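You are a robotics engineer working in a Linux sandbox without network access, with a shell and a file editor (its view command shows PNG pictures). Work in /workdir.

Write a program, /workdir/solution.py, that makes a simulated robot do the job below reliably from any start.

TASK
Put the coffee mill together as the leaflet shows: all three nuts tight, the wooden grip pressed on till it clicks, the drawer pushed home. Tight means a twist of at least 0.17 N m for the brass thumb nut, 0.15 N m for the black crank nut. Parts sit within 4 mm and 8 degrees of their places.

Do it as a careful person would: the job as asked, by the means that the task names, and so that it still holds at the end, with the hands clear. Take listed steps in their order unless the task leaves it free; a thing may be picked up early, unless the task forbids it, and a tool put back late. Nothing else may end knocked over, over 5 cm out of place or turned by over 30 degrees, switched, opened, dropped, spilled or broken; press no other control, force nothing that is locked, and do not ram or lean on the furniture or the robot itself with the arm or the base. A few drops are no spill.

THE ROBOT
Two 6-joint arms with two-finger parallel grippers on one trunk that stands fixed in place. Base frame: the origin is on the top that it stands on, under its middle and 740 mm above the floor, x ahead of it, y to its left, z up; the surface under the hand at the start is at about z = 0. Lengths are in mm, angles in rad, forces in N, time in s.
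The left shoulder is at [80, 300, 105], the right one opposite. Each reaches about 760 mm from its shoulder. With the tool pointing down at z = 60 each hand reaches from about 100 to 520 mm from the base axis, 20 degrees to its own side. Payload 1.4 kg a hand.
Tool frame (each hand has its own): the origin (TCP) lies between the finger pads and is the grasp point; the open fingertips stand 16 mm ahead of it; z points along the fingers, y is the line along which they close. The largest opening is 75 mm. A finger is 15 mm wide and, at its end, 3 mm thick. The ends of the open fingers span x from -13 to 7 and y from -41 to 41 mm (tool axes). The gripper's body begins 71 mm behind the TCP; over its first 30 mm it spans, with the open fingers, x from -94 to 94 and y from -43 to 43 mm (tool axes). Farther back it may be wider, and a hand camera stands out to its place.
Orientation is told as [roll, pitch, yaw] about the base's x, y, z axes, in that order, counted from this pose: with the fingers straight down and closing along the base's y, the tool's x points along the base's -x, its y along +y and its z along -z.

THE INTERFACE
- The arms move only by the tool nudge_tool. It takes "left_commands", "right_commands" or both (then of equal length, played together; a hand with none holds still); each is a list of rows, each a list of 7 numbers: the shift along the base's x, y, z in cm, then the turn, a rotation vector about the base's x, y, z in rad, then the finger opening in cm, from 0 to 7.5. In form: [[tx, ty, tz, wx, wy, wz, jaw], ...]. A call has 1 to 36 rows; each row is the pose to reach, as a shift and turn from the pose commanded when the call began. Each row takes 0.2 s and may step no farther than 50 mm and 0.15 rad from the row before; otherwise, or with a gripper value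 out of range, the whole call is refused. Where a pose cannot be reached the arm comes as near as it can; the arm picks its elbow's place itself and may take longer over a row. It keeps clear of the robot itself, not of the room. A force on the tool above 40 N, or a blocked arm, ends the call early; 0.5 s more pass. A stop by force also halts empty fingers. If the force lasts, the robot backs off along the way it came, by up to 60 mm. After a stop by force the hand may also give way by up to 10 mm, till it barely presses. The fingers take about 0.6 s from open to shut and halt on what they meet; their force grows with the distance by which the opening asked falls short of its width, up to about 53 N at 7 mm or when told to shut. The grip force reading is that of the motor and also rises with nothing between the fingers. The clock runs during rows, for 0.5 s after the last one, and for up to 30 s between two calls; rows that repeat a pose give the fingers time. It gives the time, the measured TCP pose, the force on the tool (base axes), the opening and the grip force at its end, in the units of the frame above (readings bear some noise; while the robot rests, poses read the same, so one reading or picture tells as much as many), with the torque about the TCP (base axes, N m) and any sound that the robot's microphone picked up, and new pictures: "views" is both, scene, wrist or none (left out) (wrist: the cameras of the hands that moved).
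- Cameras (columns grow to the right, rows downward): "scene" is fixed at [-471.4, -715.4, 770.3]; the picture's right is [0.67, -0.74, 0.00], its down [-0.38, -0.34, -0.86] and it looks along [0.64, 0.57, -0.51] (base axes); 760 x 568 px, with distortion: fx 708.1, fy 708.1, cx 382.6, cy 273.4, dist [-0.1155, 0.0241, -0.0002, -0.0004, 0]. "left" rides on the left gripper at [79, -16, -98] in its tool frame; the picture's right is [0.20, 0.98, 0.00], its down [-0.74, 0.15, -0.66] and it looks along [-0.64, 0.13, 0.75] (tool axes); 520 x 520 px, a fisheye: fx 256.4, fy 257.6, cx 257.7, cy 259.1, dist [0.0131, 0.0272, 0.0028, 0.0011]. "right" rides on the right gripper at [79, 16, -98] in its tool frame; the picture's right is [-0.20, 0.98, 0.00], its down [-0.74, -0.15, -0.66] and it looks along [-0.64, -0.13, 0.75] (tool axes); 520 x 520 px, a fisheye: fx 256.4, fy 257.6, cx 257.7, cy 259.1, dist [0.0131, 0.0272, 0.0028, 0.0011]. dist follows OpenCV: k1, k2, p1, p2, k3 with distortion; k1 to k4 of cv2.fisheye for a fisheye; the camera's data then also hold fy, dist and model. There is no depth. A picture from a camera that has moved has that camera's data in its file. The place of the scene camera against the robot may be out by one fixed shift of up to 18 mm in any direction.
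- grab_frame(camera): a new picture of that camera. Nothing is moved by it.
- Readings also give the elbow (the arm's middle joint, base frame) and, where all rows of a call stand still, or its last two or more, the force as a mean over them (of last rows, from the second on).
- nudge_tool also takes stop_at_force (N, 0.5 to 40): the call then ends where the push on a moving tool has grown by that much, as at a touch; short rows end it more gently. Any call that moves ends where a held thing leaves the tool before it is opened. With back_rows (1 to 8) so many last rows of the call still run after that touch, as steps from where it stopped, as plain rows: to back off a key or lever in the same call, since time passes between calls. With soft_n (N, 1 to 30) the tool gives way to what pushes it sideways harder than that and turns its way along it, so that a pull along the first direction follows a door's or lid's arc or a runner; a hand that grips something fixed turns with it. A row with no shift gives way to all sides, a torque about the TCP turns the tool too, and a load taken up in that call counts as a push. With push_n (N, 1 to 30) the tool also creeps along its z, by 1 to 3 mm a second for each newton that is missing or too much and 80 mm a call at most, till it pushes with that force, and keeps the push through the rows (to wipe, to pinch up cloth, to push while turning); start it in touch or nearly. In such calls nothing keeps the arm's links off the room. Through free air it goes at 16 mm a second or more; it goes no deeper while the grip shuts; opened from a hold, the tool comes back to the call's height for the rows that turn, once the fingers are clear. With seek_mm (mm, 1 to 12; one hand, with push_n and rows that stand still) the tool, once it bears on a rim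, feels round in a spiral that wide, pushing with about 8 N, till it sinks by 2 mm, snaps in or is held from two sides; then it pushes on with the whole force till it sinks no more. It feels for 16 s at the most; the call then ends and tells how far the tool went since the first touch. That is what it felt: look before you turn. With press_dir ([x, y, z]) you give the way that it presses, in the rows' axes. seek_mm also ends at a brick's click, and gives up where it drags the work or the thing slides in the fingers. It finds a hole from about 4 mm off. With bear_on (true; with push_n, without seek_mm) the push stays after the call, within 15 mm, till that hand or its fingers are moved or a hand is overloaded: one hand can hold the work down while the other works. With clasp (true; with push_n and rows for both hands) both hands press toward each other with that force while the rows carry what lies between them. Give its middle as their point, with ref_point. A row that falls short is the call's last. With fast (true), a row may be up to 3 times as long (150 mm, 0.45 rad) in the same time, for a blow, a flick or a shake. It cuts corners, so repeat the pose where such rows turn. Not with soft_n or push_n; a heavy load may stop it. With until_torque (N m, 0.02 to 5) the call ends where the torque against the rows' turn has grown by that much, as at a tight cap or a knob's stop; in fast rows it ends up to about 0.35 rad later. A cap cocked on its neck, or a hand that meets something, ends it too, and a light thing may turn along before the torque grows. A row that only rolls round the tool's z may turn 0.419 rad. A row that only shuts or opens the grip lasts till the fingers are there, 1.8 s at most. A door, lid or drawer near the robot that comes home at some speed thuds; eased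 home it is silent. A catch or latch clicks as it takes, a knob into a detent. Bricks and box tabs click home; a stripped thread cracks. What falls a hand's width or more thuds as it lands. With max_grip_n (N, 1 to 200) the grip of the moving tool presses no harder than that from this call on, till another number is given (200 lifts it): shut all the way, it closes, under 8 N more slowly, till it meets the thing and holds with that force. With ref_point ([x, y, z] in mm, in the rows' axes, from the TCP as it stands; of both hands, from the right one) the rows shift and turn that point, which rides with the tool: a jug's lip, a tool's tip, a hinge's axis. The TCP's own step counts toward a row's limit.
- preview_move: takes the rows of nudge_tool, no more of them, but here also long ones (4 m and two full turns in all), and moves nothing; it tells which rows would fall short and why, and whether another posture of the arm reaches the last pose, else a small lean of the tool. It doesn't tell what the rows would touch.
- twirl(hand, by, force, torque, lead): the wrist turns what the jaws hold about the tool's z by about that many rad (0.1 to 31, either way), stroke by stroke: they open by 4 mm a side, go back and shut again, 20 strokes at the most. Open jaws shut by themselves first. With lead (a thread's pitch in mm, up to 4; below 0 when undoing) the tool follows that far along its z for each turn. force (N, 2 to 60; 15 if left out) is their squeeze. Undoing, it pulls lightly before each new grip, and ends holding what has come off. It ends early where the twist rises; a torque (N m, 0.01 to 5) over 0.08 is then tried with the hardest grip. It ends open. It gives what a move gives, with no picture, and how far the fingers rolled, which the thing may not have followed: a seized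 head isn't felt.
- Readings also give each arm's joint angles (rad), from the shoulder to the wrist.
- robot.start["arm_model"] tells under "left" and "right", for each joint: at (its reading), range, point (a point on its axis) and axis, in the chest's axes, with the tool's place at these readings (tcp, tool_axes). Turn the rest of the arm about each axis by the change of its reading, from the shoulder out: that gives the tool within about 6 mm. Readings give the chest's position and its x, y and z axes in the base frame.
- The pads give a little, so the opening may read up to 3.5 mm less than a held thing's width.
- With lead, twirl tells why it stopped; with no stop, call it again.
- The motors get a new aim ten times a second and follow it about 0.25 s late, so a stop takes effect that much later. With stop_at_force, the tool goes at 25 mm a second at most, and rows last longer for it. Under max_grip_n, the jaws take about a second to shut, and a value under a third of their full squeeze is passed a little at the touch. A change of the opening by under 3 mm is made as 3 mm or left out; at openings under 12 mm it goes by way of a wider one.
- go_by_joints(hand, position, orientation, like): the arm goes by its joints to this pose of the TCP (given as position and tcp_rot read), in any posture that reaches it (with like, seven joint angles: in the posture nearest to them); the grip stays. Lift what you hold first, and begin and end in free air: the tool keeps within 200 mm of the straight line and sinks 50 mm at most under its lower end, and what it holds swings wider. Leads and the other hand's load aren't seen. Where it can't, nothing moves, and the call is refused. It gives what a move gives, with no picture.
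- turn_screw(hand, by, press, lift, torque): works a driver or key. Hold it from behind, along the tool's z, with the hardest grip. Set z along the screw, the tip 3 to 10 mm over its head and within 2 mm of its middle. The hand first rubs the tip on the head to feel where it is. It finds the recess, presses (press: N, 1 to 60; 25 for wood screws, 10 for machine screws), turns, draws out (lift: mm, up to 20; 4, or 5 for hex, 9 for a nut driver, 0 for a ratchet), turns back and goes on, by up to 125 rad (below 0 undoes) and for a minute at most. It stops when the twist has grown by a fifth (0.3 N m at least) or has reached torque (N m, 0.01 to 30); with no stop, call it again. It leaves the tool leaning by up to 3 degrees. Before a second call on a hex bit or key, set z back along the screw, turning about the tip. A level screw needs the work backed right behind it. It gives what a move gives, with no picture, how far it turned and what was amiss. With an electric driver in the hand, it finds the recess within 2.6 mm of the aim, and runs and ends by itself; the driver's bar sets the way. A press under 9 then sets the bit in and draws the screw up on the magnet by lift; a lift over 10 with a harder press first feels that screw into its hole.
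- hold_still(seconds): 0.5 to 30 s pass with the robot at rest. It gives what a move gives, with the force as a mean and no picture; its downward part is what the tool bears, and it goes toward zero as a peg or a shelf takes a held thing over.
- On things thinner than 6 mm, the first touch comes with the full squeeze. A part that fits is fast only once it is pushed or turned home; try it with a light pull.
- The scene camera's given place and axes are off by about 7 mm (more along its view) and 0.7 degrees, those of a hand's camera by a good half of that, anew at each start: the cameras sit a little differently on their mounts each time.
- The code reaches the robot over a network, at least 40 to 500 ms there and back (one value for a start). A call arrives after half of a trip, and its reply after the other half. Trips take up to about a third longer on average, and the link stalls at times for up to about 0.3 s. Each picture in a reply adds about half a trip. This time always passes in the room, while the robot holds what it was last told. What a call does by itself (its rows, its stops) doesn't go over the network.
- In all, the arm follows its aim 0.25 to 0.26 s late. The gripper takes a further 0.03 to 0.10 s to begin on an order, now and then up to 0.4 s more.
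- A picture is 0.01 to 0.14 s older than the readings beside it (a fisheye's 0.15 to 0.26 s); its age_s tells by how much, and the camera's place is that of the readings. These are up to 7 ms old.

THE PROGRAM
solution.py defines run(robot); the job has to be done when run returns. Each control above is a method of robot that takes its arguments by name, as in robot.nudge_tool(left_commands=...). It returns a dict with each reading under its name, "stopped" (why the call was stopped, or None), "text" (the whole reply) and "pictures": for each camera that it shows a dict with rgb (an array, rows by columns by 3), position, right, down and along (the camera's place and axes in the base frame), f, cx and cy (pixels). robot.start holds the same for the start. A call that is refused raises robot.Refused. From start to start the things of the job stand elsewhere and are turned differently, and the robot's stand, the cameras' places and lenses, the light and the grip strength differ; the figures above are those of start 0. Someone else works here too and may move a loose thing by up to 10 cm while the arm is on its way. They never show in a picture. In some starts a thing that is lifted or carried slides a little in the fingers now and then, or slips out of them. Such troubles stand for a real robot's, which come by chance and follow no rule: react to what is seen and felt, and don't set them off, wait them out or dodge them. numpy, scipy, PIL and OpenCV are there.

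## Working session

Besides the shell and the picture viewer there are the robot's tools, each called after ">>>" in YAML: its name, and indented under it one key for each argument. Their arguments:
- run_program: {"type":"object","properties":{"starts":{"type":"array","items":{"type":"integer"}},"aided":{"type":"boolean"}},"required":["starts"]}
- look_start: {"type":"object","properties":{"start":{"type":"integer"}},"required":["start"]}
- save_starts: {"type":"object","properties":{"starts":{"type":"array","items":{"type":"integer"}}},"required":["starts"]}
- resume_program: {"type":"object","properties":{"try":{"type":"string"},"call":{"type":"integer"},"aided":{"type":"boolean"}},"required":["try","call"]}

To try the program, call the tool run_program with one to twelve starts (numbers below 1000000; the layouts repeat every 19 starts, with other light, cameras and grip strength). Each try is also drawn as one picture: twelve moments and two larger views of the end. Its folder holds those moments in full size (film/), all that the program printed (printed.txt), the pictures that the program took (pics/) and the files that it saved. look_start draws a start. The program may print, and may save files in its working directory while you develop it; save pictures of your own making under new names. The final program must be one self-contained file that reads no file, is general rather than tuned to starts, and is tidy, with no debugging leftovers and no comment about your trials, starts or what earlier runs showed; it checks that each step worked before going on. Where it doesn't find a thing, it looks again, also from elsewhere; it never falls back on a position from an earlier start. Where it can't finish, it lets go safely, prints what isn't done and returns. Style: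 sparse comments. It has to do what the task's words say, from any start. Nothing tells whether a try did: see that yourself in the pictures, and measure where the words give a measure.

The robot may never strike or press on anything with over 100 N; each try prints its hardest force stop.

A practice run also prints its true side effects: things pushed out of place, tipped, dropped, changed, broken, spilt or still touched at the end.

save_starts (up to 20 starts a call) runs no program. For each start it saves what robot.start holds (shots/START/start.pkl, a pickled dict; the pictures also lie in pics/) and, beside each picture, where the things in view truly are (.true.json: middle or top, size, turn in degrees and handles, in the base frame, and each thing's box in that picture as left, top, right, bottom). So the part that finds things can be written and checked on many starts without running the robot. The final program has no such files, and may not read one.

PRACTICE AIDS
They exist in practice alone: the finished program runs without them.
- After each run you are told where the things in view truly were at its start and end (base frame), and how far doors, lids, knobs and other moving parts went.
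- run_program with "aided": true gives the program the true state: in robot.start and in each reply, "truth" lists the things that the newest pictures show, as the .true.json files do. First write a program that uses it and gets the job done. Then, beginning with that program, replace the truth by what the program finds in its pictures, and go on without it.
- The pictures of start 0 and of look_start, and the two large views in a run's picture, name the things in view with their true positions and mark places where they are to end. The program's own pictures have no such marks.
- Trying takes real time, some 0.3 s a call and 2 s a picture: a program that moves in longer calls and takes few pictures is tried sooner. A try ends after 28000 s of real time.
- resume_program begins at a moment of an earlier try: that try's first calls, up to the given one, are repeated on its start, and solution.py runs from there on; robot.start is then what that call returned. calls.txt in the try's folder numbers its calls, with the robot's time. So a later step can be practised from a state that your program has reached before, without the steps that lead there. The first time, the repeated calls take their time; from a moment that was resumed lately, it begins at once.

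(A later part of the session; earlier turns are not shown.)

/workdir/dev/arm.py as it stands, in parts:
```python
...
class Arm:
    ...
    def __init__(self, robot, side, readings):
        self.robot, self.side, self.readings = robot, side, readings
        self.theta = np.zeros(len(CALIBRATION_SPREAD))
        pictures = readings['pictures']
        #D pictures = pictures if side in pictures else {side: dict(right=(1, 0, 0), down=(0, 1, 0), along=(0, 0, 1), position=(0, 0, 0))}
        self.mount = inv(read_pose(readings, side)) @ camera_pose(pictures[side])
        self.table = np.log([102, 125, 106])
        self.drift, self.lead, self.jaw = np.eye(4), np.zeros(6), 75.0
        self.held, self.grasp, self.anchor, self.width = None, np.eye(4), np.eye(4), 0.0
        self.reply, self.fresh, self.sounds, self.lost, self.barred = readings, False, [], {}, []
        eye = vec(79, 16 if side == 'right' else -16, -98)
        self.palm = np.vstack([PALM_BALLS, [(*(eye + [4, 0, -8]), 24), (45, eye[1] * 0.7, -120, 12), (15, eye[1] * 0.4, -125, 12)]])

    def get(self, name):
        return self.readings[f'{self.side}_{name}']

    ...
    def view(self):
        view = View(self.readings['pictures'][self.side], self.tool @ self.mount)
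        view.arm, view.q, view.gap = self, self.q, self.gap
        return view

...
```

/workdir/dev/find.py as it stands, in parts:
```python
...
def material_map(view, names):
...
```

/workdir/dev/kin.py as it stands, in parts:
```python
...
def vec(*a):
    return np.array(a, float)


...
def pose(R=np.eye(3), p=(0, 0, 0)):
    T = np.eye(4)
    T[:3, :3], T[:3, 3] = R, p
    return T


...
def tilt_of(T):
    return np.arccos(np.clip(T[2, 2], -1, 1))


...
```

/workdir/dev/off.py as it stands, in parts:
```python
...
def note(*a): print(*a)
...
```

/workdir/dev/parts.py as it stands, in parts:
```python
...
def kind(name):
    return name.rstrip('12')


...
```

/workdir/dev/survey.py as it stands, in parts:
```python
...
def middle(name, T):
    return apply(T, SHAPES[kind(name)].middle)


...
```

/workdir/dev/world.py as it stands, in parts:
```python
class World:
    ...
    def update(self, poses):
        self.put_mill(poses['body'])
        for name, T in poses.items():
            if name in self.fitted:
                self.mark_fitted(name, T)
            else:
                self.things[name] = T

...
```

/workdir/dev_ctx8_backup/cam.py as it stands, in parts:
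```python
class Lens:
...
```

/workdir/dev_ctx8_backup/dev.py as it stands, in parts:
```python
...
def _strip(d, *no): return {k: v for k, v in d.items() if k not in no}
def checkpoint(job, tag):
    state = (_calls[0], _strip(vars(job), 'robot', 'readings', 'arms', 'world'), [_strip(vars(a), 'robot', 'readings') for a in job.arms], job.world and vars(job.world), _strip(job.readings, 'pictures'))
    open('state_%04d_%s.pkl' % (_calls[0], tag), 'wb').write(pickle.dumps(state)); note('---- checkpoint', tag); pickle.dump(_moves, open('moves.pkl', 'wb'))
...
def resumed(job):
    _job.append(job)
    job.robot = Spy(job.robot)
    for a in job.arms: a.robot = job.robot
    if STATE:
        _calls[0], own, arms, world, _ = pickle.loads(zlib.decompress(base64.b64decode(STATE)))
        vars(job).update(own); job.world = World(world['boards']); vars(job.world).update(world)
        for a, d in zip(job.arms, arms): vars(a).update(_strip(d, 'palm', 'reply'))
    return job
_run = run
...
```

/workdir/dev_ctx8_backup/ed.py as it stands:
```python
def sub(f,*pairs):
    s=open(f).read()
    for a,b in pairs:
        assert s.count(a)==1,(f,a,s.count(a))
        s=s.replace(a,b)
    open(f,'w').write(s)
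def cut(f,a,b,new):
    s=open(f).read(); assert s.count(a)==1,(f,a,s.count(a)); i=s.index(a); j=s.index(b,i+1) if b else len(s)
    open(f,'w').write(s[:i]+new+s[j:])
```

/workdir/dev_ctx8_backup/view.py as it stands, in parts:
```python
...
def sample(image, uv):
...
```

```bash
cd /workdir/dev; cat find.py view.py
```

```text
# Colour against the table's as (light, red, blue): the mean, then the lower triangle of its spread.
MATERIALS = dict(
    table=(-0.06, 0.00, 0.00, 0.25, 0.000, 0.030, 0.003, 0.010, 0.020),
    board=(0.27, 0.325, -0.08, 0.19, -0.014, 0.020, 0.024, -0.014, 0.025),
    beech=(-0.27, 0.44, -0.22, 0.30, -0.037, 0.036, 0.058, -0.058, 0.056),
    maple=(0.09, 0.41, -0.23, 0.20, -0.014, 0.020, 0.035, -0.020, 0.028),
    walnut=(-0.50, 0.53, -0.11, 0.27, -0.021, 0.040, 0.062, -0.047, 0.041),
    copper=(-0.85, 0.82, -0.58, 0.46, -0.153, 0.093, 0.141, -0.059, 0.139),
    brass=(-0.13, 0.43, -0.74, 0.36, -0.075, 0.041, 0.230, -0.115, 0.114),
    black=(-0.80, 0.22, 0.15, 0.28, -0.005, 0.028, 0.012, -0.017, 0.032),
    steel=(-0.30, 0.26, 0.04, 0.33, -0.028, 0.045, 0.061, -0.070, 0.039),
    white=(0.36, 0.22, 0.12, 0.29, -0.011, 0.024, 0.020, -0.015, 0.024))

# Materials, the tilts at which it can rest, and its symmetry about z (degrees).
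LOOKS = dict(
    body=(['walnut'], [0], 90), leaflet=(['white'], [0], 360), dish=(['black', 'white'], [0], 0),
    hopper=(['copper'], [0], 180), drawer=(['beech', 'maple', 'walnut'], [0], 360), cover=(['black'], [0, 180], 0),
    spindle=(['steel', 'black', 'white'], [0], 0), ring=(['steel', 'black', 'white'], [0, 180, 22], 0), crank=(['steel', 'white'], [0], 360),
    nut=(['brass'], [0, 180, 90, 54], 0), washer=(['brass'], [0], 0), cap=(['black'], [0, 180, 96, 60], 0),
    bush=(['white'], [0, 180, 90, 63], 0), grip=(['maple'], [0, 78, 54], 0))

Found = namedtuple('Found', 'pose merit edge colour')


def material_map(view, names):
    if view.materials is None:
        c = view.colour[:368].transpose(2, 0, 1)
        odds = []
        for light, red, blue, a, b, d, e, f, g in MATERIALS.values():
            u = (c[2] - light) / a
            v = (c[0] - red - b * u) / d
            w = (c[1] - blue - e * u - f * v) / g
            odds.append(np.float32(1 / (a * d * g)) / (1 + (u * u + v * v + w * w) / 5) ** 4)
        view.materials = dict(zip(MATERIALS, (odds / (sum(odds) + 0.5)).astype(np.float16)))
    return sum(view.materials[name].astype(np.float32) for name in names)


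def share(views, names, P):
    """How much of these materials the views see at the points; what the mill hides is left out."""
    total, weight = np.zeros((2, *P.shape[:-1]))
    for view in views:
        L = apply(inv(view.C), P)
        uv, far = view.lens.project(L), np.linalg.norm(L, axis=-1)
        w = view.sees(uv, far) * (200 / far) ** 3
        total += w * sample(material_map(view, names), uv)
        weight += w if 'walnut' in names else w * (1 - 0.8 * sample(material_map(view, ['walnut']), uv))
    return total / (weight + 0.02)


@lru_cache(None)
def probes(name):
    """Points within the thing, and points just beside it."""
    shape = SHAPES[name]
    gap = 3 + shape.radius / 20
    P = np.random.default_rng(1).uniform(shape.low - 2 * gap, np.minimum(shape.high, [300, 300, 110]) + 2 * gap, (60000, 3))
    off = Obstacles(BULK[name]).distances(P).min(0)
    within = shape.inside(P) & (P[:, 2] < 110)
    return P[within][:90], P[(off > gap) & (off < 2 * gap)][:130]


def rests(name):
    """The ways it can lie on a level top, its middle above the origin."""
    shape, (_, tilts, period) = SHAPES[name], LOOKS[name]
    for tilt in tilts:
        span = period if tilt in (0, 180) else 360
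        for yaw in np.arange(0, max(span, 1), np.clip(420 / shape.radius, 4, 24)):
            R = rz(np.radians(yaw)) @ ry(np.radians(tilt))
            yield (tilt, yaw // 90), pose(R, [*-(R @ shape.middle)[:2], -(shape.corners @ R[2]).min()])


def best_views(views, point, count):
    near = [(np.linalg.norm(point - v.C[:3, 3]), k) for k, v in enumerate(views)]
    return [views[k] for far, k in sorted(near) if views[k].sees(views[k].pixels(point), far - 10)
            and not any(shape.hides(apply(inv(views[k].C @ U), [point]), inv(U)[:3, 3])[0] for shape, U in views[k].screens)][:count]


def refine(name, T, views, prior, reaches=(5, 3, 2)):
    shape = SHAPES[name]
    about, inward = apply(T, shape.middle), [inv(view.C) for view in views]
    f = fit([(view, shape) for view in views], lambda x: [Ci @ moved(T, x, about) for Ci in inward], prior, reaches=reaches)
    T = moved(T, f.x, about)
    within, beside = (apply(T, P) for P in probes(name))
    colour = share(views, LOOKS[name][0], within).mean() - 0.5 * share(views, LOOKS[name][0], beside).mean()
    edge = (f.score * f.seen).sum() / (f.seen.sum() + 10)
    odd = np.sum((f.x / prior)[2:5] ** 2)
    return Found(T, (edge - 0.2) * np.sqrt(f.seen.sum()) * np.sqrt(max(colour, 0.01)) * np.exp(-odd / 60), edge, colour)


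def columns(low, high, step):
    return np.stack(np.meshgrid(np.arange(low[0], high[0], step), np.arange(low[1], high[1], step), [0.0], indexing='ij'), -1)[:, :, 0]


def hot_spots(name, views, world, low, high, count):
    """Places where the thing's colour fills its footprint but not the surroundings."""
    radius, (within, beside) = SHAPES[name].radius, probes(name)
    cell = max(radius / 14, 4)
    grid = columns(low, high, cell)
    grid[..., 2] = world.support(grid) + within[:, 2].mean()
    colour, heat = share(views, LOOKS[name][0], grid).astype(np.float32), 0
    bins = (np.arange(-int(radius / cell) - 4, int(radius / cell) + 6) - 0.5) * cell
    for _, T in rests(name):
        inner, outer = (np.histogram2d(*apply(T, P)[:, :2].T, bins)[0] for P in (within, beside))
        outer *= inner == 0
        kernel = cv2.GaussianBlur(inner / inner.sum() - outer / outer.sum(), (3, 3), 0.5)
        heat = np.maximum(heat, cv2.filter2D(colour, -1, kernel, borderType=cv2.BORDER_REPLICATE))
    heat *= world.taken(name).distances(grid.reshape(-1, 3)).min(0).reshape(heat.shape) > within[:, :2].std(0).min()
    heat *= (grid[..., 2] < TOP) | ('walnut' not in LOOKS[name][0])
    spots, least = [], 0.2 * heat.max()
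    while len(spots) < count and heat.max() > least:
        spots.append(grid.reshape(-1, 3)[heat.argmax()])
        heat[np.linalg.norm((grid - spots[-1])[..., :2], axis=2) < 0.8 * radius] = 0
    return spots


def guesses_at(name, views, world, centre):
    """Resting poses near a spot, rated by colour: the best of each tilt and heading."""
    shape, (within, beside) = SHAPES[name], probes(name)
    cell = float(np.clip(shape.radius / 14, 2.5, 10))
    play = int(shape.radius * 0.3 / cell + 3)
    half, rise = play + int((1.1 * shape.radius + 7) / cell + 1), max(cell, 4)
    floor = columns(centre - half * cell, centre + (half + 0.5) * cell, cell)
    base = TOP * (world.support(centre) == TOP)
    heights = np.arange(0, min(shape.high[2], 110) + 30, rise)
    volume = share(views, LOOKS[name][0], floor[:, :, None] + (base + heights[:, None]) * UP)
    at = np.argwhere(np.ones((2 * play + 1,) * 2)) + half - play
    ground, best = world.support(floor[at[:, 0], at[:, 1]]), {}
    for group, T in rests(name):
        score = 0
        for P, sign in ((apply(T, within), 1), (apply(T, beside), -0.8)):
            P = P[P[:, 2] > 0]
            i = np.clip(at[:, None] + np.rint(P[:, :2] / cell).astype(int), 0, 2 * half)
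            k = np.clip(np.rint((ground[:, None] - base + P[:, 2]) / rise).astype(int), 0, len(heights) - 1)
            score = score + sign * volume[i[..., 0], i[..., 1], k].mean(1)
        k = score.argmax()
        if score[k] > best.get(group, (-1,))[0]:
            best[group] = score[k], shifted(T, floor[tuple(at[k])] + ground[k] * UP)
    return sorted(best.values(), key=lambda guess: -guess[0] - 0.25 * (abs(guess[1][2, 2]) > 0.99))


def search(name, views, world, low, high, hints=(), spots=10):
    """The poses between two corners on the table at which the thing may lie, best first."""
    shape, found = SHAPES[name], []

    def tried(T, near):
        close = np.linalg.norm(near[0].C[:3, 3] - T[:3, 3]) < 14 * shape.radius
        reaches = (13, 9, 6, 4, 2) if close and shape.radius > 20 else (9, 6, 4, 2) if close else (6, 4, 2)
        f = refine(name, T, near[:5], world.leeway(name, T), reaches)
        if np.mean(world.taken(name).distances(apply(f.pose, probes(name)[0])).min(0) < -1) > 0.15:
            return 0
        found.append(f)
        return f.edge

    for T in hints:
        near = best_views(views, apply(T, shape.middle), 5)
        if near:
            tried(T, near)
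    for centre in hot_spots(name, views, world, low, high, spots):
        near = best_views(views, centre, 8)
        guesses = guesses_at(name, near, world, centre) if near else []
        best = 0
        for k, (score, T) in enumerate(guesses[:16]):
            if score > 0.1 and (k < 4 or best > 0.25):
                best = max(best, tried(T, near))
        if best > 0.5:
            break
    best = max(found, key=lambda f: f.merit, default=None)
    if best and best.edge < 0.55 and world.leeway(name, best.pose)[3] > 0.1:
        centre = apply(best.pose, shape.middle)
        for way in np.arange(6) * np.pi / 3:
            tried(moved(best.pose, np.r_[UP, 0.12 * rz(way)[:, 0]], centre), best_views(views, centre, 5))
    return sorted(found, key=lambda f: -f.merit)


def find_leaflet(views, world):
    """It stands beyond the boards, where the table's colour gives way to its white."""
    mid, cell = (world.boards[0][:3, 3] + world.boards[1][:3, 3]) / 2, 6.0
    grid = columns(mid + [60, -420, 0], mid + [420, 420, 0], cell)
    votes = (0.5 - share(views, ['table', 'board'], grid)).astype(np.float32)
    around, best = columns([-40 * cell] * 2, [40.5 * cell] * 2, cell), []
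    for yaw in np.arange(-2.3, -0.8, 0.04):
        x, y, _ = np.moveaxis(around @ rz(yaw), -1, 0)
        under, about = (np.abs(x) < 210) & (np.abs(y - 20) < 20), (np.abs(x) < 240) & (np.abs(y) < 40)
        score = cv2.filter2D(votes, -1, (2.0 * under - about).astype(np.float32) / about.sum(), borderType=cv2.BORDER_CONSTANT)
        best.append((score.max(), *grid.reshape(-1, 3)[score.argmax(), :2], yaw))
    score, *place = max(best)
    T = flat(*place) @ pose(p=(0, 96.5, 0))
    return refine('leaflet', T, best_views(views, apply(T, (0, -96, 20)), 10), vec(8, 8, 0.5, 0.003, 0.003, 0.04), (8, 5, 3))


def face_studs(T, views):
    """Of the mill's two ways to stand square, the one whose studs the views show."""
    def rating(U):
        f = fit([(view, SHAPES['body']) for view in views], lambda x: [inv(view.C) @ moved(U, x) for view in views],
                [1, 1, 0.5, 0.003, 0.003, 0.01], reaches=(3, 2))
        return (f.score - 0.3) @ f.seen

    return max((T, T @ pose(rz(np.pi / 2))), key=rating)


def facing(T, eye):
    return unit(apply(inv(T), eye) - [0, -57, 22])[1] * -1


def shows_opening(T, view):
    """Whether the mill's side at -y has the drawer's opening; None if the view cannot tell."""
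    middle, sides = ([(x, -57.2, z) for x in xs for z in (15, 19, 23)] for xs in ((-14, -7, 0, 7, 14), (-48, -40, 40, 48)))
    uv = [view.pixels(apply(T, P)) for P in (middle, sides)]
    if facing(T, view.C[:3, 3]) < 0.3 or not all(view.sees(a).all() for a in uv):
        return None
    inner, outer = (np.median(sample(view.colour, a)[:, 0]) for a in uv)
    #D note('opening', inner, outer)
    return None if outer < 0.3 or 0.06 < outer - inner < 0.13 else bool(outer - inner > 0.1)
class View:
    """A picture with its lens, its camera pose and its colour gradients."""

    def __init__(self, pic, C=None):
        self.lens = Lens(pic)
        self.C = camera_pose(pic) if C is None else C
        self.rgb = np.asarray(pic['rgb'])[..., :3].astype(np.float32)
        smooth = cv2.GaussianBlur(self.rgb, (0, 0), 0.8)
        self.gx = cv2.Sobel(smooth, -1, 1, 0, scale=0.125)
        self.gy = cv2.Sobel(smooth, -1, 0, 1, scale=0.125)
        self.level = cv2.GaussianBlur(smooth.mean(2), (0, 0), 1.5) + 25
        h, w = self.level.shape
        y, x = np.mgrid[:h, :w]
        self.valid = (x > 2) & (y > 2) & (x < w - 3) & (y < h - 3)
        if self.lens.fisheye:
            self.valid &= np.hypot(x - w / 2, y - h / 2) < 0.555 * w
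        self.depth = np.where(self.valid, 1e4, 0).astype(np.float32)
        self.depth[372:] = 0
        self.log = np.log(smooth + 4)
        self.screens, self.materials = [], None

    def on_plane(self, uv, z):
        rays = self.lens.rays(uv) @ self.C[:3, :3].T
        return self.C[:3, 3] + rays * (z - self.C[2, 3]) / np.minimum(rays[..., 2:], -1e-3)

    def balance(self, table):
        """Sets the colours against that of the table top, which it measures if enough of it is in view."""
        uv = np.argwhere(self.valid[::5, ::5])[:, ::-1] * 5
        x, y, _ = self.on_plane(uv, 0).T
        colour = self.log[uv[:, 1], uv[:, 0]][(np.abs(x - 290) < 290) & (np.abs(y) < 600)]
        green = colour[(colour[:, 1] - colour[:, 0] > 0.09) & (colour[:, 1] > 3.9)]
        if len(green) > 250:
            table = np.median(green[green[:, 1] > np.percentile(green[:, 1], 30)], 0)
        r, g, b = (self.log - np.float32(table)).transpose(2, 0, 1)
        self.colour = np.dstack([r - g, b - g, g])
        return table

    def mask_hand(self, mount, gap):
        """Notes for each pixel how far the camera sees before its own hand is in the way."""
        top, bottom = 180, 366
        y, x = np.mgrid[top:bottom:2, :self.depth.shape[1]:2]
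        rays = self.lens.rays(np.stack([x, y], -1) + 0.5) @ mount[:3, :3].T
        near = np.full(x.shape, 1e4, np.float32)
        for sign in (1, -1):
            eye, ray = mount[:3, 3] * [1, sign, 1] - [0, gap / 2, 0], rays * [1, sign, 1]
            for part in FINGER.solids:
                slope = ray @ part.planes[:, :3].T + 1e-9
                t = (0.6 - part.planes[:, 3] - part.planes[:, :3] @ eye) / slope
                enter, leave = np.where(slope < 0, t, 0).max(-1), np.where(slope > 0, t, 1e4).min(-1)
                near = np.where(enter < leave, np.minimum(near, enter + 3), near)
        near = cv2.erode(np.kron(near, np.ones((2, 2))).astype(np.float32), np.ones((3, 3), np.uint8))
        self.depth[top:bottom] = np.minimum(self.depth[top:bottom], near[:, :self.depth.shape[1]])
        self.depth[bottom:] = 0
        self.valid = self.depth > 1e3

    def sees(self, uv, far=1e3):
        h, w = self.depth.shape
        row, col = np.clip(uv[..., 1] + 0.5, 0, h - 1).astype(int), np.clip(uv[..., 0] + 0.5, 0, w - 1).astype(int)
        return self.depth[row, col] > far

    def pixels(self, P):
        return self.lens.project(apply(inv(self.C), P))

    def outline(self, shape, T, others=(), px=3.0):
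        """Visible edge samples of a shape whose pose in the camera's frame is T."""
        eye = inv(T)[:3, 3]
        step = px * np.linalg.norm(eye - shape.middle) / self.lens.f[0]
        P, D, kind, index = shape.edges(eye, step)
        Q = apply(T, P)
        uv = self.lens.project(Q)
        along = self.lens.project(Q + 0.1 * D @ T[:3, :3].T) - uv
        size = np.linalg.norm(along, axis=1)
        far = np.linalg.norm(Q, axis=1)
        keep = self.sees(uv, far) & (Q[:, 2] > 5) & (size * far > 0.03 * self.lens.f[0])
        for other, U in [*others, *self.screens]:
            if other is not shape and keep.any():
                Ui = inv(U)
                keep[keep] = ~other.hides(apply(Ui, Q[keep]), Ui[:3, 3])
        along = along[keep] / size[keep, None]
        return Outline(P[keep], uv[keep], np.c_[-along[:, 1], along[:, 0]], kind[keep], far[keep], index[keep], step)

    def across(self, uv, normal):
        """Gradient across the edge, and how far it stands out as an edge of that direction (0 to 1)."""
        gx, gy = sample(self.gx, uv), sample(self.gy, uv)
        nx, ny = normal[..., :1], normal[..., 1:]
        g2, t2 = ((gx * nx + gy * ny) ** 2).sum(-1), ((gy * nx - gx * ny) ** 2).sum(-1)
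        contrast = g2 / (0.055 * sample(self.level, uv)) ** 2
        return np.sqrt(g2), contrast / (1 + contrast) * (g2 / (g2 + t2 + 1e-6)) ** 3

    def peaks(self, line, reach):
        s = np.arange(-reach - 1.0, reach + 2)
        uv = line.uv[:, None] + line.normal[:, None] * s[:, None]
        g, quality = self.across(uv, line.normal[:, None])
        a, b, c = g[:, :-2], g[:, 1:-1], g[:, 2:]
        top = (b > a) & (b >= c) & self.sees(uv[:, 1:-1], line.far[:, None])
        place = s[1:-1] + np.where(top, 0.5 * (a - c) / np.minimum(a - 2 * b + c, -1e-6), 0)
        return place, top * quality[:, 1:-1] * np.sqrt(b / (g.max(1, keepdims=True) + 1e-6))


Outline = namedtuple('Outline', 'points uv normal kind far index step')
Fit = namedtuple('Fit', 'x cov score seen')


def sample(image, uv):
    flat = np.ascontiguousarray(uv, np.float32).reshape(-1, 2)
    if not len(flat):
        return np.zeros(uv.shape[:-1] + image.shape[2:], np.float32)
    grid = np.resize(flat, (-(-len(flat) // 256), 256, 2))
    out = cv2.remap(image, grid, None, cv2.INTER_LINEAR, borderMode=cv2.BORDER_REPLICATE)
    return out.reshape((-1,) + image.shape[2:])[:len(flat)].reshape(uv.shape[:-1] + image.shape[2:])


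def moved(T, x, about=None):
    """T shifted by x[:3] and turned by x[3:] about a point (outer axes)."""
    R, c = rot(x[3:6]), T[:3, 3] if about is None else about
    return pose(R @ T[:3, :3], R @ (T[:3, 3] - c) + c + x[:3])


def match(place, quality, shift, width):
    gap = place - shift[:, None]
    w = quality * np.exp(-0.5 * (gap / width) ** 2)
    total = w.sum(1)
    return (w * place).sum(1) / (total + 1e-9), total / (total + 0.2), total


def fit(items, poses, prior, x=None, reaches=(7, 4, 2, 2)):
    """Edge fit of the (view, shape) items; poses(x) gives their poses in the cameras' frames."""
    prior = np.asarray(prior, float)
    info = np.diag(prior ** -2.0) if prior.ndim == 1 else np.linalg.inv(prior)
    n = len(info)
    x = np.zeros(n) if x is None else np.array(x, float)
    H, score, seen = info, np.zeros(len(items)), np.zeros(len(items), int)
    for reach in reaches:
        Ts, nudged = poses(x), [poses(x + 1e-4 * e) for e in np.eye(n)]
        J, found, owner, weight = [], [], [], []
        for k, (view, shape) in enumerate(items):
            others = [(s, T) for (v, s), T in zip(items, Ts) if v is view]
            line = view.outline(shape, Ts[k], others)
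            dT = np.array([U[k][:3] for U in nudged])
            uv = view.lens.project(line.points @ dT[:, :, :3].transpose(0, 2, 1) + dT[:, None, :, 3])
            J.append(((uv - line.uv) * line.normal).sum(-1).T / 1e-4)
            found.append(view.peaks(line, reach))
            owner.append(np.full(len(line.uv), k))
            weight.append(np.where(line.kind == 2, 1.0, 0.4))
        J, owner, weight = np.vstack(J), np.concatenate(owner), np.concatenate(weight)
        place, quality = (np.vstack(a) for a in zip(*found))
        dx = np.zeros(n)
        for width in np.geomspace(max(reach / 1.6, 1.0), max(reach / 4, 0.7), 8):
            target, w, _ = match(place, quality, J @ dx, width)
            w = w * weight / (2.5 * width ** 2)
            H = info + J.T @ (J * w[:, None])
            dx = np.linalg.solve(H, J.T @ (w * target) - info @ x)
        x = x + dx
        support = np.minimum(match(place, quality, J @ dx, 0.8)[2], 1)
        seen = np.bincount(owner, minlength=len(items))
        score = np.bincount(owner, support * weight, len(items)) / (np.bincount(owner, weight, len(items)) + 1e-6)
    return Fit(x, np.linalg.inv(H), score, seen)
```

```bash
cd /workdir/dev; cat cam.py solids.py calib.py; cat off.py; env | grep -i -E "thread|omp"
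```

```text
class Lens:
    def __init__(self, pic):
        self.f = vec(pic['f'], pic.get('fy', pic['f']))
        self.c = vec(pic['cx'], pic['cy'])
        self.k = np.array(pic.get('dist', np.zeros(5)), float)
        self.fisheye = pic.get('model') == 'fisheye'

    def radius(self, t):
        k, t2 = self.k, t * t
        return t * (1 + t2 * (k[0] + t2 * (k[1] + t2 * (k[2] + t2 * k[3]))))

    def project(self, P):
        P = np.asarray(P, float)
        if self.fisheye:
            r = np.maximum(np.hypot(P[..., 0], P[..., 1]), 1e-9)
            xy = P[..., :2] * (self.radius(np.arctan2(r, P[..., 2])) / r)[..., None]
        else:
            xy = P[..., :2] / np.maximum(P[..., 2:], 1e-3)
            r2 = np.minimum((xy * xy).sum(-1, keepdims=True), 1.5)
            xy = xy * (1 + r2 * (self.k[0] + r2 * self.k[1]))
        return xy * self.f + self.c

    def rays(self, uv):
        xy = (np.asarray(uv, float) - self.c) / self.f
        d = np.maximum(np.hypot(xy[..., 0], xy[..., 1]), 1e-9)
        t = d.copy()
        for _ in range(12):
            t = t * d / (self.radius(t) if self.fisheye else t * (1 + t * t * (self.k[0] + t * t * self.k[1])))
        if not self.fisheye:
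            t = np.arctan(t)
        return np.concatenate([xy * (np.sin(t) / d)[..., None], np.cos(t)[..., None]], -1)


def camera_pose(pic):
    R = np.array([pic['right'], pic['down'], pic['along']], float).T
    u, _, vt = np.linalg.svd(R)
    return pose(u @ vt, pic['position'])
class Lathe:
    """Solid of revolution about z; the (r, z) outline runs anticlockwise."""

    def __init__(self, outline, at=(0, 0, 0), R=np.eye(3)):
        self.T = pose(R, at)
        self.Ti = inv(self.T)
        self.a = np.array(outline, float)
        self.d = np.roll(self.a, -1, 0) - self.a
        self.length = np.linalg.norm(self.d, axis=1)
        self.n = np.c_[self.d[:, 1], -self.d[:, 0]] / self.length[:, None]
        self.crease = (self.n * np.roll(self.n, 1, 0)).sum(1) < 0.85
        self.low = self.a[:, 1].min() - 1
        grid = np.zeros((int((self.a[:, 1].max() - self.low + 2) * 4), int(self.a[:, 0].max() * 4 + 8)), np.uint8)
        cv2.fillPoly(grid, [np.round((self.a - [0, self.low]) * 64).astype(np.int32)], 1, shift=4)
        self.grid = cv2.erode(grid, np.ones((5, 5), np.uint8)) > 0
        ring = np.arange(16) * np.pi / 8
        self.corners = apply(self.T, [(r * np.cos(t), r * np.sin(t), z) for r, z in self.a for t in ring])

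    def inside(self, P):
        P = apply(self.Ti, P)
        h, w = self.grid.shape
        i = np.clip((P[..., 2] - self.low) * 4 + 0.5, 0, h - 1).astype(int)
        j = np.minimum(np.hypot(P[..., 0], P[..., 1]) * 4 + 0.5, w - 1).astype(int)
        return self.grid[i, j]

    def edges(self, eye, step):
        """Edge samples seen from the eye: points, tangents, kinds (0 none, 1 crease, 2 contour)."""
        e = apply(self.Ti, eye)
        rho, phi = np.hypot(e[0], e[1]) + 1e-6, np.arctan2(e[1], e[0])
        offset = self.n[:, 1] * (e[2] - self.a[:, 1]) - self.n[:, 0] * self.a[:, 0]
        i, u = spread(np.where(self.a[:, 0] > 0.1, np.maximum(2 * np.pi * self.a[:, 0] / step, 10), 0))
        t = phi + 2 * np.pi * u
        here = self.n[i, 0] * rho * np.cos(t - phi) + offset[i] > 0
        last = self.n[i - 1, 0] * rho * np.cos(t - phi) + offset[i - 1] > 0
        P = [np.c_[self.a[i, 0] * np.cos(t), self.a[i, 0] * np.sin(t), self.a[i, 1]]]
        D = [np.c_[-np.sin(t), np.cos(t), 0 * t]]
        kind = [np.where(here != last, 2, here & self.crease[i])]
        wall = (np.abs(self.n[:, 0]) > 0.05) & (self.a[:, 0] + self.d[:, 0] / 2 > 0.1)
        i, u = spread(np.where(wall, self.length / step + 0.5, 0))
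        c = -offset[i] / (self.n[i, 0] * rho)
        r, z = (self.a[i] + self.d[i] * u[:, None]).T
        dr, dz = (self.d[i] / self.length[i, None]).T
        for sign in (-1, 1):
            t = phi + sign * np.arccos(np.clip(c, -1, 1))
            P.append(np.c_[r * np.cos(t), r * np.sin(t), z])
            D.append(np.c_[dr * np.cos(t), dr * np.sin(t), dz])
            kind.append(2 * ((np.abs(c) < 1) & (self.n[i, 0] > 0)))
        return apply(self.T, np.vstack(P)), np.vstack(D) @ self.T[:3, :3].T, np.concatenate(kind)


class Hull:
    """Convex solid spanned by its corners."""

    def __init__(self, corners):
        self.corners = np.array(corners, float)
        hull = ConvexHull(self.corners)
        self.planes = np.unique(hull.equations.round(5), axis=0)
        ends, faces = [], []
        for f, around in enumerate(hull.neighbors):
            for k, g in enumerate(around):
                if g > f and hull.equations[f, :3] @ hull.equations[g, :3] < 0.9999:
                    ends.append(sorted(np.delete(hull.simplices[f], k)))
                    faces.append(hull.equations[[f, g]])
        order = sorted(range(len(ends)), key=ends.__getitem__)
        ends, self.faces = self.corners[np.array(ends)[order]], np.array(faces)[order]
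        self.a, self.d = ends[:, 0], ends[:, 1] - ends[:, 0]
        self.length = np.linalg.norm(self.d, axis=1)
        self.crease = (self.faces[:, 0, :3] * self.faces[:, 1, :3]).sum(1) < 0.85

    def inside(self, P):
        return (P @ self.planes[:, :3].T + self.planes[:, 3]).max(-1) < -0.35

    def edges(self, eye, step):
        front = self.faces[..., :3] @ eye + self.faces[..., 3] > 0
        kind = np.where(front[:, 0] != front[:, 1], 2, front[:, 0] & self.crease)
        i, u = spread(self.length / step + 0.5)
        kind = np.minimum(kind[i], self.limit[i, (u * 40).astype(int)])
        return self.a[i] + self.d[i] * u[:, None], self.d[i] / self.length[i, None], kind

    def join(self, shape):
        """Drops edges that run flush into a neighbouring solid."""
        P = self.a[:, None] + self.d[:, None] * ((np.arange(40) + 0.5) / 40)[:, None]
        n, m = 0.7 * self.faces[:, None, 0, :3], 0.7 * self.faces[:, None, 1, :3]
        covered = shape.inside(P + n - m) | shape.inside(P - n + m)
        self.limit = np.where(covered, shape.inside(P + n + m), 2)


def spread(counts):
    counts = counts.astype(int)
    i = np.repeat(np.arange(len(counts)), counts)
    return i, (np.arange(len(i)) - (np.cumsum(counts) - counts)[i] + 0.5) / counts[i]


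def box(x0, x1, y0, y1, z0, z1):
    return Hull([(x, y, z) for x in (x0, x1) for y in (y0, y1) for z in (z0, z1)])


def tube(inner, outer, z0, z1, at=(0, 0, 0)):
    return Lathe([(inner, z0), (outer, z0), (outer, z1), (inner, z1)], at)


class Shape:
    def __init__(self, *solids):
        self.solids = solids
        self.corners = np.vstack([s.corners for s in solids])
        self.low, self.high = self.corners.min(0), self.corners.max(0)
        self.middle = (self.low + self.high) / 2
        self.radius = np.linalg.norm(self.corners - self.middle, axis=1).max()
        self.bounds = [(s.corners.min(0) - 0.5, s.corners.max(0) + 0.5) for s in solids]
        self.steps = [round(np.linalg.norm(high - low) / 45, 1) for low, high in self.bounds]
        for s in solids:
            if isinstance(s, Hull):
                s.join(self)

    def inside(self, P):
        flat = P.reshape(-1, 3)
        hit = np.zeros(len(flat), bool)
        for s, (low, high) in zip(self.solids, self.bounds):
            near = np.flatnonzero((flat[:, 2] > low[2]) & (flat[:, 2] < high[2]))
            near = near[((flat[near] > low) & (flat[near] < high)).all(1)]
            if len(near):
                hit[near] |= s.inside(flat[near])
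        return hit.reshape(P.shape[:-1])

    def hides(self, P, eye):
        """Which points are hidden from the eye by this shape (both in its frame)."""
        far = np.linalg.norm(eye - P, axis=1)
        ray = (eye - P) / far[:, None]
        ray[np.abs(ray) < 1e-6] = 1e-6
        a, b = (self.low - P) / ray, (self.high - P) / ray
        t0, t1 = np.maximum(np.minimum(a, b).max(1), 0.7), np.minimum(np.maximum(a, b).min(1), far)
        hidden, k = np.zeros(len(P), bool), np.flatnonzero(t1 > t0)
        if len(k):
            u = np.linspace(0, 1, int(min(14 + (t1 - t0).max() / 2, 60))) ** 1.5
            t = t0[k, None] + (t1 - t0)[k, None] * u
            hidden[k] = self.inside(P[k, None] + ray[k, None] * t[..., None]).any(1)
        return hidden

    def all_edges(self, eye, step):
        found = [s.edges(eye, max(step, least)) for s, least in zip(self.solids, self.steps)]
        return [np.concatenate(a) for a in zip(*found)]

    def edges(self, eye, step):
        P, D, kind = self.all_edges(eye, step)
        k = np.flatnonzero(kind)
        k = k[~self.hides(P[k], eye)]
        return P[k], D[k], kind[k], k
def fit_mount(arm, views):
    """Finds the camera's place on the hand from the outlines of the fingers."""
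    mirror = np.diag([1.0, -1, 1, 1])
    fingers = [M @ pose(p=(0, view.gap / 2, 0)) for view in views for M in (np.eye(4), mirror)]
    found = fit([(view, FINGER) for view in views for _ in range(2)], lambda x: [inv(moved(arm.mount, x)) @ U for U in fingers],
                [3, 2, 3, 0.007, 0.007, 0.007], reaches=(14, 10, 7, 5, 3, 2, 2))
    arm.mount = moved(arm.mount, found.x)
    return found


def is_table(view):
    red, blue, _ = view.colour.transpose(2, 0, 1)
    return view.valid & (np.abs(red) < 0.11) & (np.abs(blue) < 0.12)


def is_board(view):
    red, blue, light = view.colour.transpose(2, 0, 1)
    return view.valid & (np.abs(red - 0.34) < 0.09) & (np.abs(blue + 0.1) < 0.11) & (light > -0.25)


def flat(x, y, yaw, z=0.0):
    return pose(rz(yaw), (x, y, z))


def rough_boards(views):
    """The two boards' places (x, y, yaw) by colour alone."""
    cell = 5.0
    grid = np.stack(np.meshgrid(np.arange(-40, 620, cell), np.arange(-600, 700, cell), [BOARD], indexing='ij'), -1)[:, :, 0]
    votes, count = np.zeros((2, *grid.shape[:2]), np.float32)
    for view in views:
        uv = view.pixels(grid)
        weight = view.sees(uv) * (300 / np.linalg.norm(grid - view.C[:3, 3], axis=2)) ** 3
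        wood, table = (sample(mask.astype(np.float32), uv) for mask in (is_board(view), is_table(view)))
        votes += weight * (wood - table)
        count += weight
    votes /= count + 0.3
    around = np.stack(np.meshgrid(*[np.arange(-32, 33) * cell] * 2, indexing='ij'), -1)
    boards = []
    for _ in range(2):
        best = []
        for yaw in np.arange(-np.pi, 0, 0.06):
            inside = (np.abs(around @ rz(yaw)[:2, :2]) < [120, 100]).all(-1).astype(np.float32)
            score = cv2.filter2D(votes, -1, inside / inside.sum(), borderType=cv2.BORDER_CONSTANT)
            best.append((score.max(), *grid.reshape(-1, 3)[score.argmax(), :2], yaw))
        score, *place = max(best)
        if score < 0.15:
            raise Trouble('the two boards were not found')
        votes[(np.abs(apply(inv(flat(*place)), grid)[..., :2]) < [130, 110]).all(-1)] = -1
        boards.append(place)
    return np.array(boards)


def cameras(views, arms, x):
    n = len(CALIBRATION_SPREAD)
    theta = {arm: x[k * n:(k + 1) * n] for k, arm in enumerate(arms)}
    return [real_pose(view.arm.side, view.q, theta[view.arm]) @ view.arm.mount for view in views]


def adopt(views, arms, x):
    for arm, theta in zip(arms, np.split(x[:len(arms) * len(CALIBRATION_SPREAD)], len(arms))):
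        arm.theta = theta
    for view, C in zip(views, cameras(views, arms, x)):
        view.C = C


def rough_calibration(views, arms):
    """Brings the borders between wood and table, as all views see them, onto two rectangles."""
    boards, rays, square = rough_boards(views), [], np.ones((5, 5), np.uint8)
    for view in views:
        wood, table = (cv2.morphologyEx(m.astype(np.uint8), cv2.MORPH_OPEN, square) for m in (is_board(view), is_table(view)))
        uv = np.argwhere(cv2.dilate(wood, square) & cv2.dilate(table, square))[::12, ::-1]
        rays.append(view.lens.rays(uv[np.linalg.norm(view.on_plane(uv, 4) - view.C[:3, 3], axis=1) < 520]))

    def misses(x):
        rims = [flat(*place) for place in boards + x[-6:].reshape(2, 3)]
        found = []
        for C, ray in zip(cameras(views, arms, x), rays):
            d = ray @ C[:3, :3].T
            far = (5 - C[2, 3]) / d[:, 2]
            off = np.array([(np.abs(apply(inv(T), C[:3, 3] + d * far[:, None])[:, :2]) - [120, 100]).max(1) for T in rims])
            found.append(off.min(0) * 300 / far)
        return np.concatenate(found)

    spread_ = np.r_[np.tile(CALIBRATION_SPREAD, len(arms)), [30, 30, 0.15] * 2]
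    x = np.zeros(len(spread_))
    for width in np.geomspace(30, 3, 12):
        r = misses(x)
        J = np.array([misses(x + 1e-4 * e) - r for e in np.diag(spread_)]).T / 1e-4
        w = 0.05 / (width ** 2 * (1 + (r / width) ** 2) ** 2)
        x -= spread_ * np.linalg.solve(J.T @ (J * w[:, None]) + np.eye(len(x)), J.T @ (w * r) + x / spread_)
    adopt(views, arms, x)
    return [flat(*place) for place in boards + x[-6:].reshape(2, 3)]


def calibrate(views, arms, marks, reaches):
    """Edge fit of both arms' errors and of the landmarks, given as (shape, pose); returns their new poses."""
    def places(x):
        return [moved(T, (dx, dy, 0, 0, 0, yaw)) for (_, T), (dx, dy, yaw) in zip(marks, x[-3 * len(marks):].reshape(-1, 3))]

    def poses(x):
        Ts = places(x)
        return [Ci @ T for Ci in map(inv, cameras(views, arms, x)) for T in Ts]

    prior = np.r_[np.tile(CALIBRATION_SPREAD, len(arms)), [15, 15, 0.1] * len(marks)]
    start = np.r_[np.concatenate([arm.theta for arm in arms]), [0] * 3 * len(marks)]
    found = fit([(view, shape) for view in views for shape, _ in marks], poses, prior * 0.4, start, reaches)
    adopt(views, arms, found.x)
    return places(found.x), found
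import json,pickle,glob,sys,os,time
D=os.path.dirname(os.path.abspath(__file__))
MODULES=[m for m in open(D+'/modules.txt').read().split() if os.path.exists(f'{D}/{m}.py')]
for _m in MODULES: exec(compile(open(f"{D}/{_m}.py").read().replace("#D note(","note(" if os.environ.get("NOTE") else "#D note("),f'{D}/{_m}.py','exec'))
from mont import mont
np.set_printoptions(precision=2,suppress=True,linewidth=170)
cv2.setNumThreads(1)
LOGS={int(f.split('start')[1].split('/')[0])%19:f for f in glob.glob(D+'/../runs/00[789]_start*/log.pkl')}
KIND={'coffee mill body':'body','ring burr':'ring','burr spindle':'spindle','copper hopper':'hopper','spindle bush':'bush','hopper cover':'cover','mill crank':'crank','brass washer':'washer','grounds drawer':'drawer','brass thumb nut':'nut','black crank nut':'cap','wooden crank grip':'grip','burr board':'burr board','crank board':'crank board','coffee mill leaflet':'leaflet','small ball dish':'dish'}
class Fake:
    Refused=ValueError
    def __init__(s,start): s.start=start
def truths(replies):
    out={}
    for r in replies:
        for t in r.get('truth',[]):
            if t['name'] in KIND and not any(np.hypot(*(np.array(u['centre'])-t['centre'])[:2])<8 for u in out.get(KIND[t['name']],[])): out.setdefault(KIND[t['name']],[]).append(t)
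    return out
def draw(view,objs,centre=None,half=None,size=520,gamma=1):
    C=view.C; Ts=[(s,inv(C)@T) for s,T in objs]
    if centre is None: c=vec(view.rgb.shape[1]/2,view.rgb.shape[0]/2); hp=c[0]
    else:
        c=view.lens.project(apply(inv(C),centre)); hp=half*view.lens.f[0]/np.linalg.norm(centre-C[:3,3])
    k=size/2/hp*(-1 if view.lens.fisheye else 1)
    A=np.array([[k,0,size/2-k*c[0]],[0,k,size/2-k*c[1]]])
    im=cv2.warpAffine((255*np.clip(view.rgb[...,::-1]/255,0,1)**gamma).astype(np.uint8),A,(size,size),flags=cv2.INTER_CUBIC)
    w=2 if abs(k)>2.5 else 1
    for s,T in Ts:
        l=view.outline(s,T,Ts)
        for (u,v),kd in zip(l.uv@A[:,:2].T+A[:,2],l.kind):
            if 0<=u<size-1 and 0<=v<size-1: im[int(v):int(v)+w,int(u):int(u)+w]=(255,0,255) if kd==2 else (255,255,0)
    return im
def tidy(name,T):
    return T if LOOKS[kind(name)][2] else pose(rz(np.arctan2(T[1, 2], T[0, 2])) @ ry(tilt_of(T)), T[:3, 3])
def note(*a): print(*a)
def load_job(path):
    n,own,arms,world,rd=pickle.load(open(path,'rb')); rd['pictures']={s:dict(right=(1,0,0),down=(0,1,0),along=(0,0,1),position=(0,0,0)) for s in('left','right')}
    job=Job(Fake(rd)); vars(job).update(own); job.world=World(world['boards']); vars(job.world).update(world)
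    for a,d in zip(job.arms,arms): vars(a).update({k:v for k,v in d.items() if k!='palm'})
    return job
def load_view(job,run,pic,pk):
    """pic: pics/NNN_side (no ext), pk: oNNNN_tag.pkl"""
    d=json.load(open(f'{run}/pics/{pic}.json')); d['rgb']=cv2.imread(f'{run}/pics/{pic}.png')[...,::-1]
    side,q,gap,C,mount,things,held=pickle.load(open(f'{run}/{pk}','rb')); v=View(d,C); v.arm=job.arms[side=='left']; v.q,v.gap=q,gap
    v.mask_hand(mount,gap); v.balance(v.arm.table); v.things=things
    return v
```

```bash
cd /workdir/dev; grep -n "\.rgb\|\.log\b\|\.valid\|\.colour\|fisheye\|camera_pose" $(for m in $(cat modules.txt); do echo $m.py; done) dev.py off.py | cut -c1-140 | grep -v "^view.py\|^cam.py"; cat > e6.py <<'E'
from ed import *
cut('view.py', 'class View:', '    def on_plane', '''ROWS = 372
GAIN = 64


class View:
    """The part of a hand camera's picture that its gripper leaves free, with the camera's pose and the colour gradients."""

    def __init__(self, pic, C):
        self.lens, self.C = Lens(pic), C
        #D self.rgb = np.array(pic['rgb'])[..., :3]
        smooth = cv2.GaussianBlur(np.float32(pic['rgb'])[:ROWS, :, :3], (0, 0), 0.8)
        self.gx, self.gy = (np.rint(cv2.Sobel(smooth, -1, k, 1 - k, scale=GAIN / 8)).astype(np.int16) for k in (1, 0))
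        self.level = np.int16(GAIN * (cv2.GaussianBlur(smooth.mean(2), (0, 0), 1.5) + 25))
        w = smooth.shape[1]
        y, x = np.mgrid[:ROWS, :w]
        self.valid = (x > 2) & (y > 2) & (x < w - 3) & (y < ROWS - 3) & (np.hypot(x - w / 2, y - w / 2) < 0.555 * w)
        self.depth = np.int16(self.valid * 10000)
        r, g, b = np.log(smooth + 4).transpose(2, 0, 1)
        self.colour = np.float16(np.dstack([r - g, b - g, g]))
        self.screens, self.materials = [], None

''')
cut('view.py', '        colour = self.log[uv', '    def mask_hand', '''        colour = np.float32(self.colour[uv[:, 1], uv[:, 0]][(np.abs(x - 290) < 290) & (np.abs(y) < 600)])
        green = colour[(colour[:, 0] < -0.09) & (colour[:, 2] > 3.9)]
        if len(green) > 250:
            table = np.median(green[green[:, 2] > np.percentile(green[:, 2], 30)], 0)
        self.colour = np.float16(self.colour - np.float32(table))
        return table

''')
sub('view.py', ('''np.minimum(self.depth[top:bottom], near[:, :self.depth.shape[1]])''', '''np.minimum(self.depth[top:bottom], near[:, :self.depth.shape[1]] + 0.5)'''),
 ('''[:len(flat)].reshape(uv.shape[:-1] + image.shape[2:])
''', '''[:len(flat)].reshape(uv.shape[:-1] + image.shape[2:]).astype(np.float32)
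'''),
 ('''    out = cv2.remap(image, grid, None, cv2.INTER_LINEAR, borderMode=cv2.BORDER_REPLICATE)
    return out.reshape((-1,) + image.shape[2:])[:len(flat)].reshape(uv.shape[:-1] + image.shape[2:]).astype(np.float32)
''', '''    out = cv2.remap(image, grid, None, cv2.INTER_LINEAR, borderMode=cv2.BORDER_REPLICATE)
    return np.float32(out.reshape((-1,) + image.shape[2:])[:len(flat)].reshape(uv.shape[:-1] + image.shape[2:]))
'''), ("return np.sqrt(g2), contrast", "return np.sqrt(g2) / GAIN, contrast"))
sub('find.py', ("view.colour[:368].transpose(2, 0, 1)", "np.float32(view.colour).transpose(2, 0, 1)"),
 ("(odds / (sum(odds) + 0.5)).astype(np.float16)))", "np.uint8(odds * (250 / (sum(odds) + 0.5)) + 0.5)))"),
 ("return sum(view.materials[name].astype(np.float32) for name in names)", "return sum(view.materials[name] for name in names)"),
 ("total += w * sample(material_map(view, names), uv)", "total += w * sample(material_map(view, names), uv) / 250"),
 ("(1 - 0.8 * sample(material_map(view, ['walnut']), uv))", "(1 - 0.8 * sample(material_map(view, ['walnut']), uv) / 250)"),
 ("np.median(sample(view.colour, a)[:, 0])", "np.median(sample(np.float32(view.colour[..., 0]), a))"))
sub('calib.py', ("red, blue, _ = view.colour.transpose(2, 0, 1)", "red, blue, _ = np.float32(view.colour).transpose(2, 0, 1)"),
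 ("red, blue, light = view.colour.transpose(2, 0, 1)", "red, blue, light = np.float32(view.colour).transpose(2, 0, 1)"))
sub('arm.py', ("self.table = np.log([102, 125, 106])", "self.table = vec(-0.2, -0.165, 4.83)"))
open('cam.py','w').write('''class Lens:
    """A hand camera's fisheye lens."""

    def __init__(self, pic):
        self.f = vec(pic['f'], pic.get('fy', pic['f']))
        self.c = vec(pic['cx'], pic['cy'])
        self.k = np.array(pic['dist'], float)

    def radius(self, t):
        k, t2 = self.k, t * t
        return t * (1 + t2 * (k[0] + t2 * (k[1] + t2 * (k[2] + t2 * k[3]))))

    def project(self, P):
        r = np.maximum(np.hypot(P[..., 0], P[..., 1]), 1e-9)
        return P[..., :2] * (self.radius(np.arctan2(r, P[..., 2])) / r)[..., None] * self.f + self.c

    def rays(self, uv):
        xy = (uv - self.c) / self.f
        t = d = np.maximum(np.hypot(xy[..., 0], xy[..., 1]), 1e-9)
        for _ in range(12):
            t = t * d / self.radius(t)
        return np.concatenate([xy * (np.sin(t) / d)[..., None], np.cos(t)[..., None]], -1)


def camera_pose(pic):
    u, _, vt = np.linalg.svd(np.array([pic['right'], pic['down'], pic['along']], float).T)
    return pose(u @ vt, pic['position'])
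''')
sub('off.py', ("k=size/2/hp*(-1 if view.lens.fisheye else 1)", "k=-size/2/hp"), ('''.replace("#D note(",''', '''.replace("#D self.rgb","self.rgb").replace("#D note(",'''),
 ("    return job\n", "    for a in job.arms:\n        if a.table[0]>1: a.table=vec(a.table[0]-a.table[1],a.table[2]-a.table[1],a.table[1])\n    return job\n"))
sub('dev.py', ("vars(a).update(_strip(d, 'palm', 'reply'))\n", "vars(a).update(_strip(d, 'palm', 'reply')); a.table = a.table if a.table[0] < 1 else vec(a.table[0] - a.table[1], a.table[2] - a.table[1], a.table[1])\n"),
 ("_strip(vars(a), 'robot', 'readings')", "_strip(vars(a), 'robot', 'readings', 'reply')"))
E
./py e6.py; cat >> t29.py <<'E'
for n,T in job.world.things.items():
    if kind(n) in tr:
        c=middle(n,T); t=min(tr[kind(n)],key=lambda t:np.linalg.norm(c-t['centre'])); print(n,(c-t['centre']).round(0),int(np.degrees(tilt_of(T))),t['tilt'],end='; ')
E
./py t29.py 2
```

```text
arm.py:89:        self.mount = inv(read_pose(readings, side)) @ camera_pose(pictures[side])
arm.py:90:        self.table = np.log([102, 125, 106])
calib.py:12:    red, blue, _ = view.colour.transpose(2, 0, 1)
calib.py:13:    return view.valid & (np.abs(red) < 0.11) & (np.abs(blue) < 0.12)
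calib.py:17:    red, blue, light = view.colour.transpose(2, 0, 1)
calib.py:18:    return view.valid & (np.abs(red - 0.34) < 0.09) & (np.abs(blue + 0.1) < 0.11) & (light > -0.25)
find.py:27:        c = view.colour[:368].transpose(2, 0, 1)
find.py:210:    inner, outer = (np.median(sample(view.colour, a)[:, 0]) for a in uv)
dev.py:33:    im = cv2.warpAffine(view.rgb[..., ::-1].astype(np.uint8), A, (size, size), flags=cv2.INTER_CUBIC)
off.py:21:    if centre is None: c=vec(view.rgb.shape[1]/2,view.rgb.shape[0]/2); hp=c[0]
off.py:24:    k=size/2/hp*(-1 if view.lens.fisheye else 1)
off.py:26:    im=cv2.warpAffine((255*np.clip(view.rgb[...,::-1]/255,0,1)**gamma).astype(np.uint8),A,(size,size),flags=cv2.INTER_CUBIC)
25.480299949645996 25.470070141
peak MB 377.65234375
body [-3.  1. -1.] 0 0; leaflet [1. 3. 1.] 0 0; hopper [-4.  2.  0.] 0 0; drawer [-5.  1.  1.] 0 0; cover [-2. -0. -0.] 0 0; dish [-1. -2. 10.] 1 0; spindle [-5.  2. -0.] 0 0; ring [-4.  1.  0.] 0 0; crank [-2. -1.  0.] 6 5; washer [-2. -1. -0.] 0 0; nut1 [-3.  1. -0.] 5 0; nut2 [-2. -0. -0.] 1 0; cap [-3.  0.  0.] 1 0; bush [-1. -0. -1.] 1 0; grip [-2.  0.  0.] 76 78; 
```

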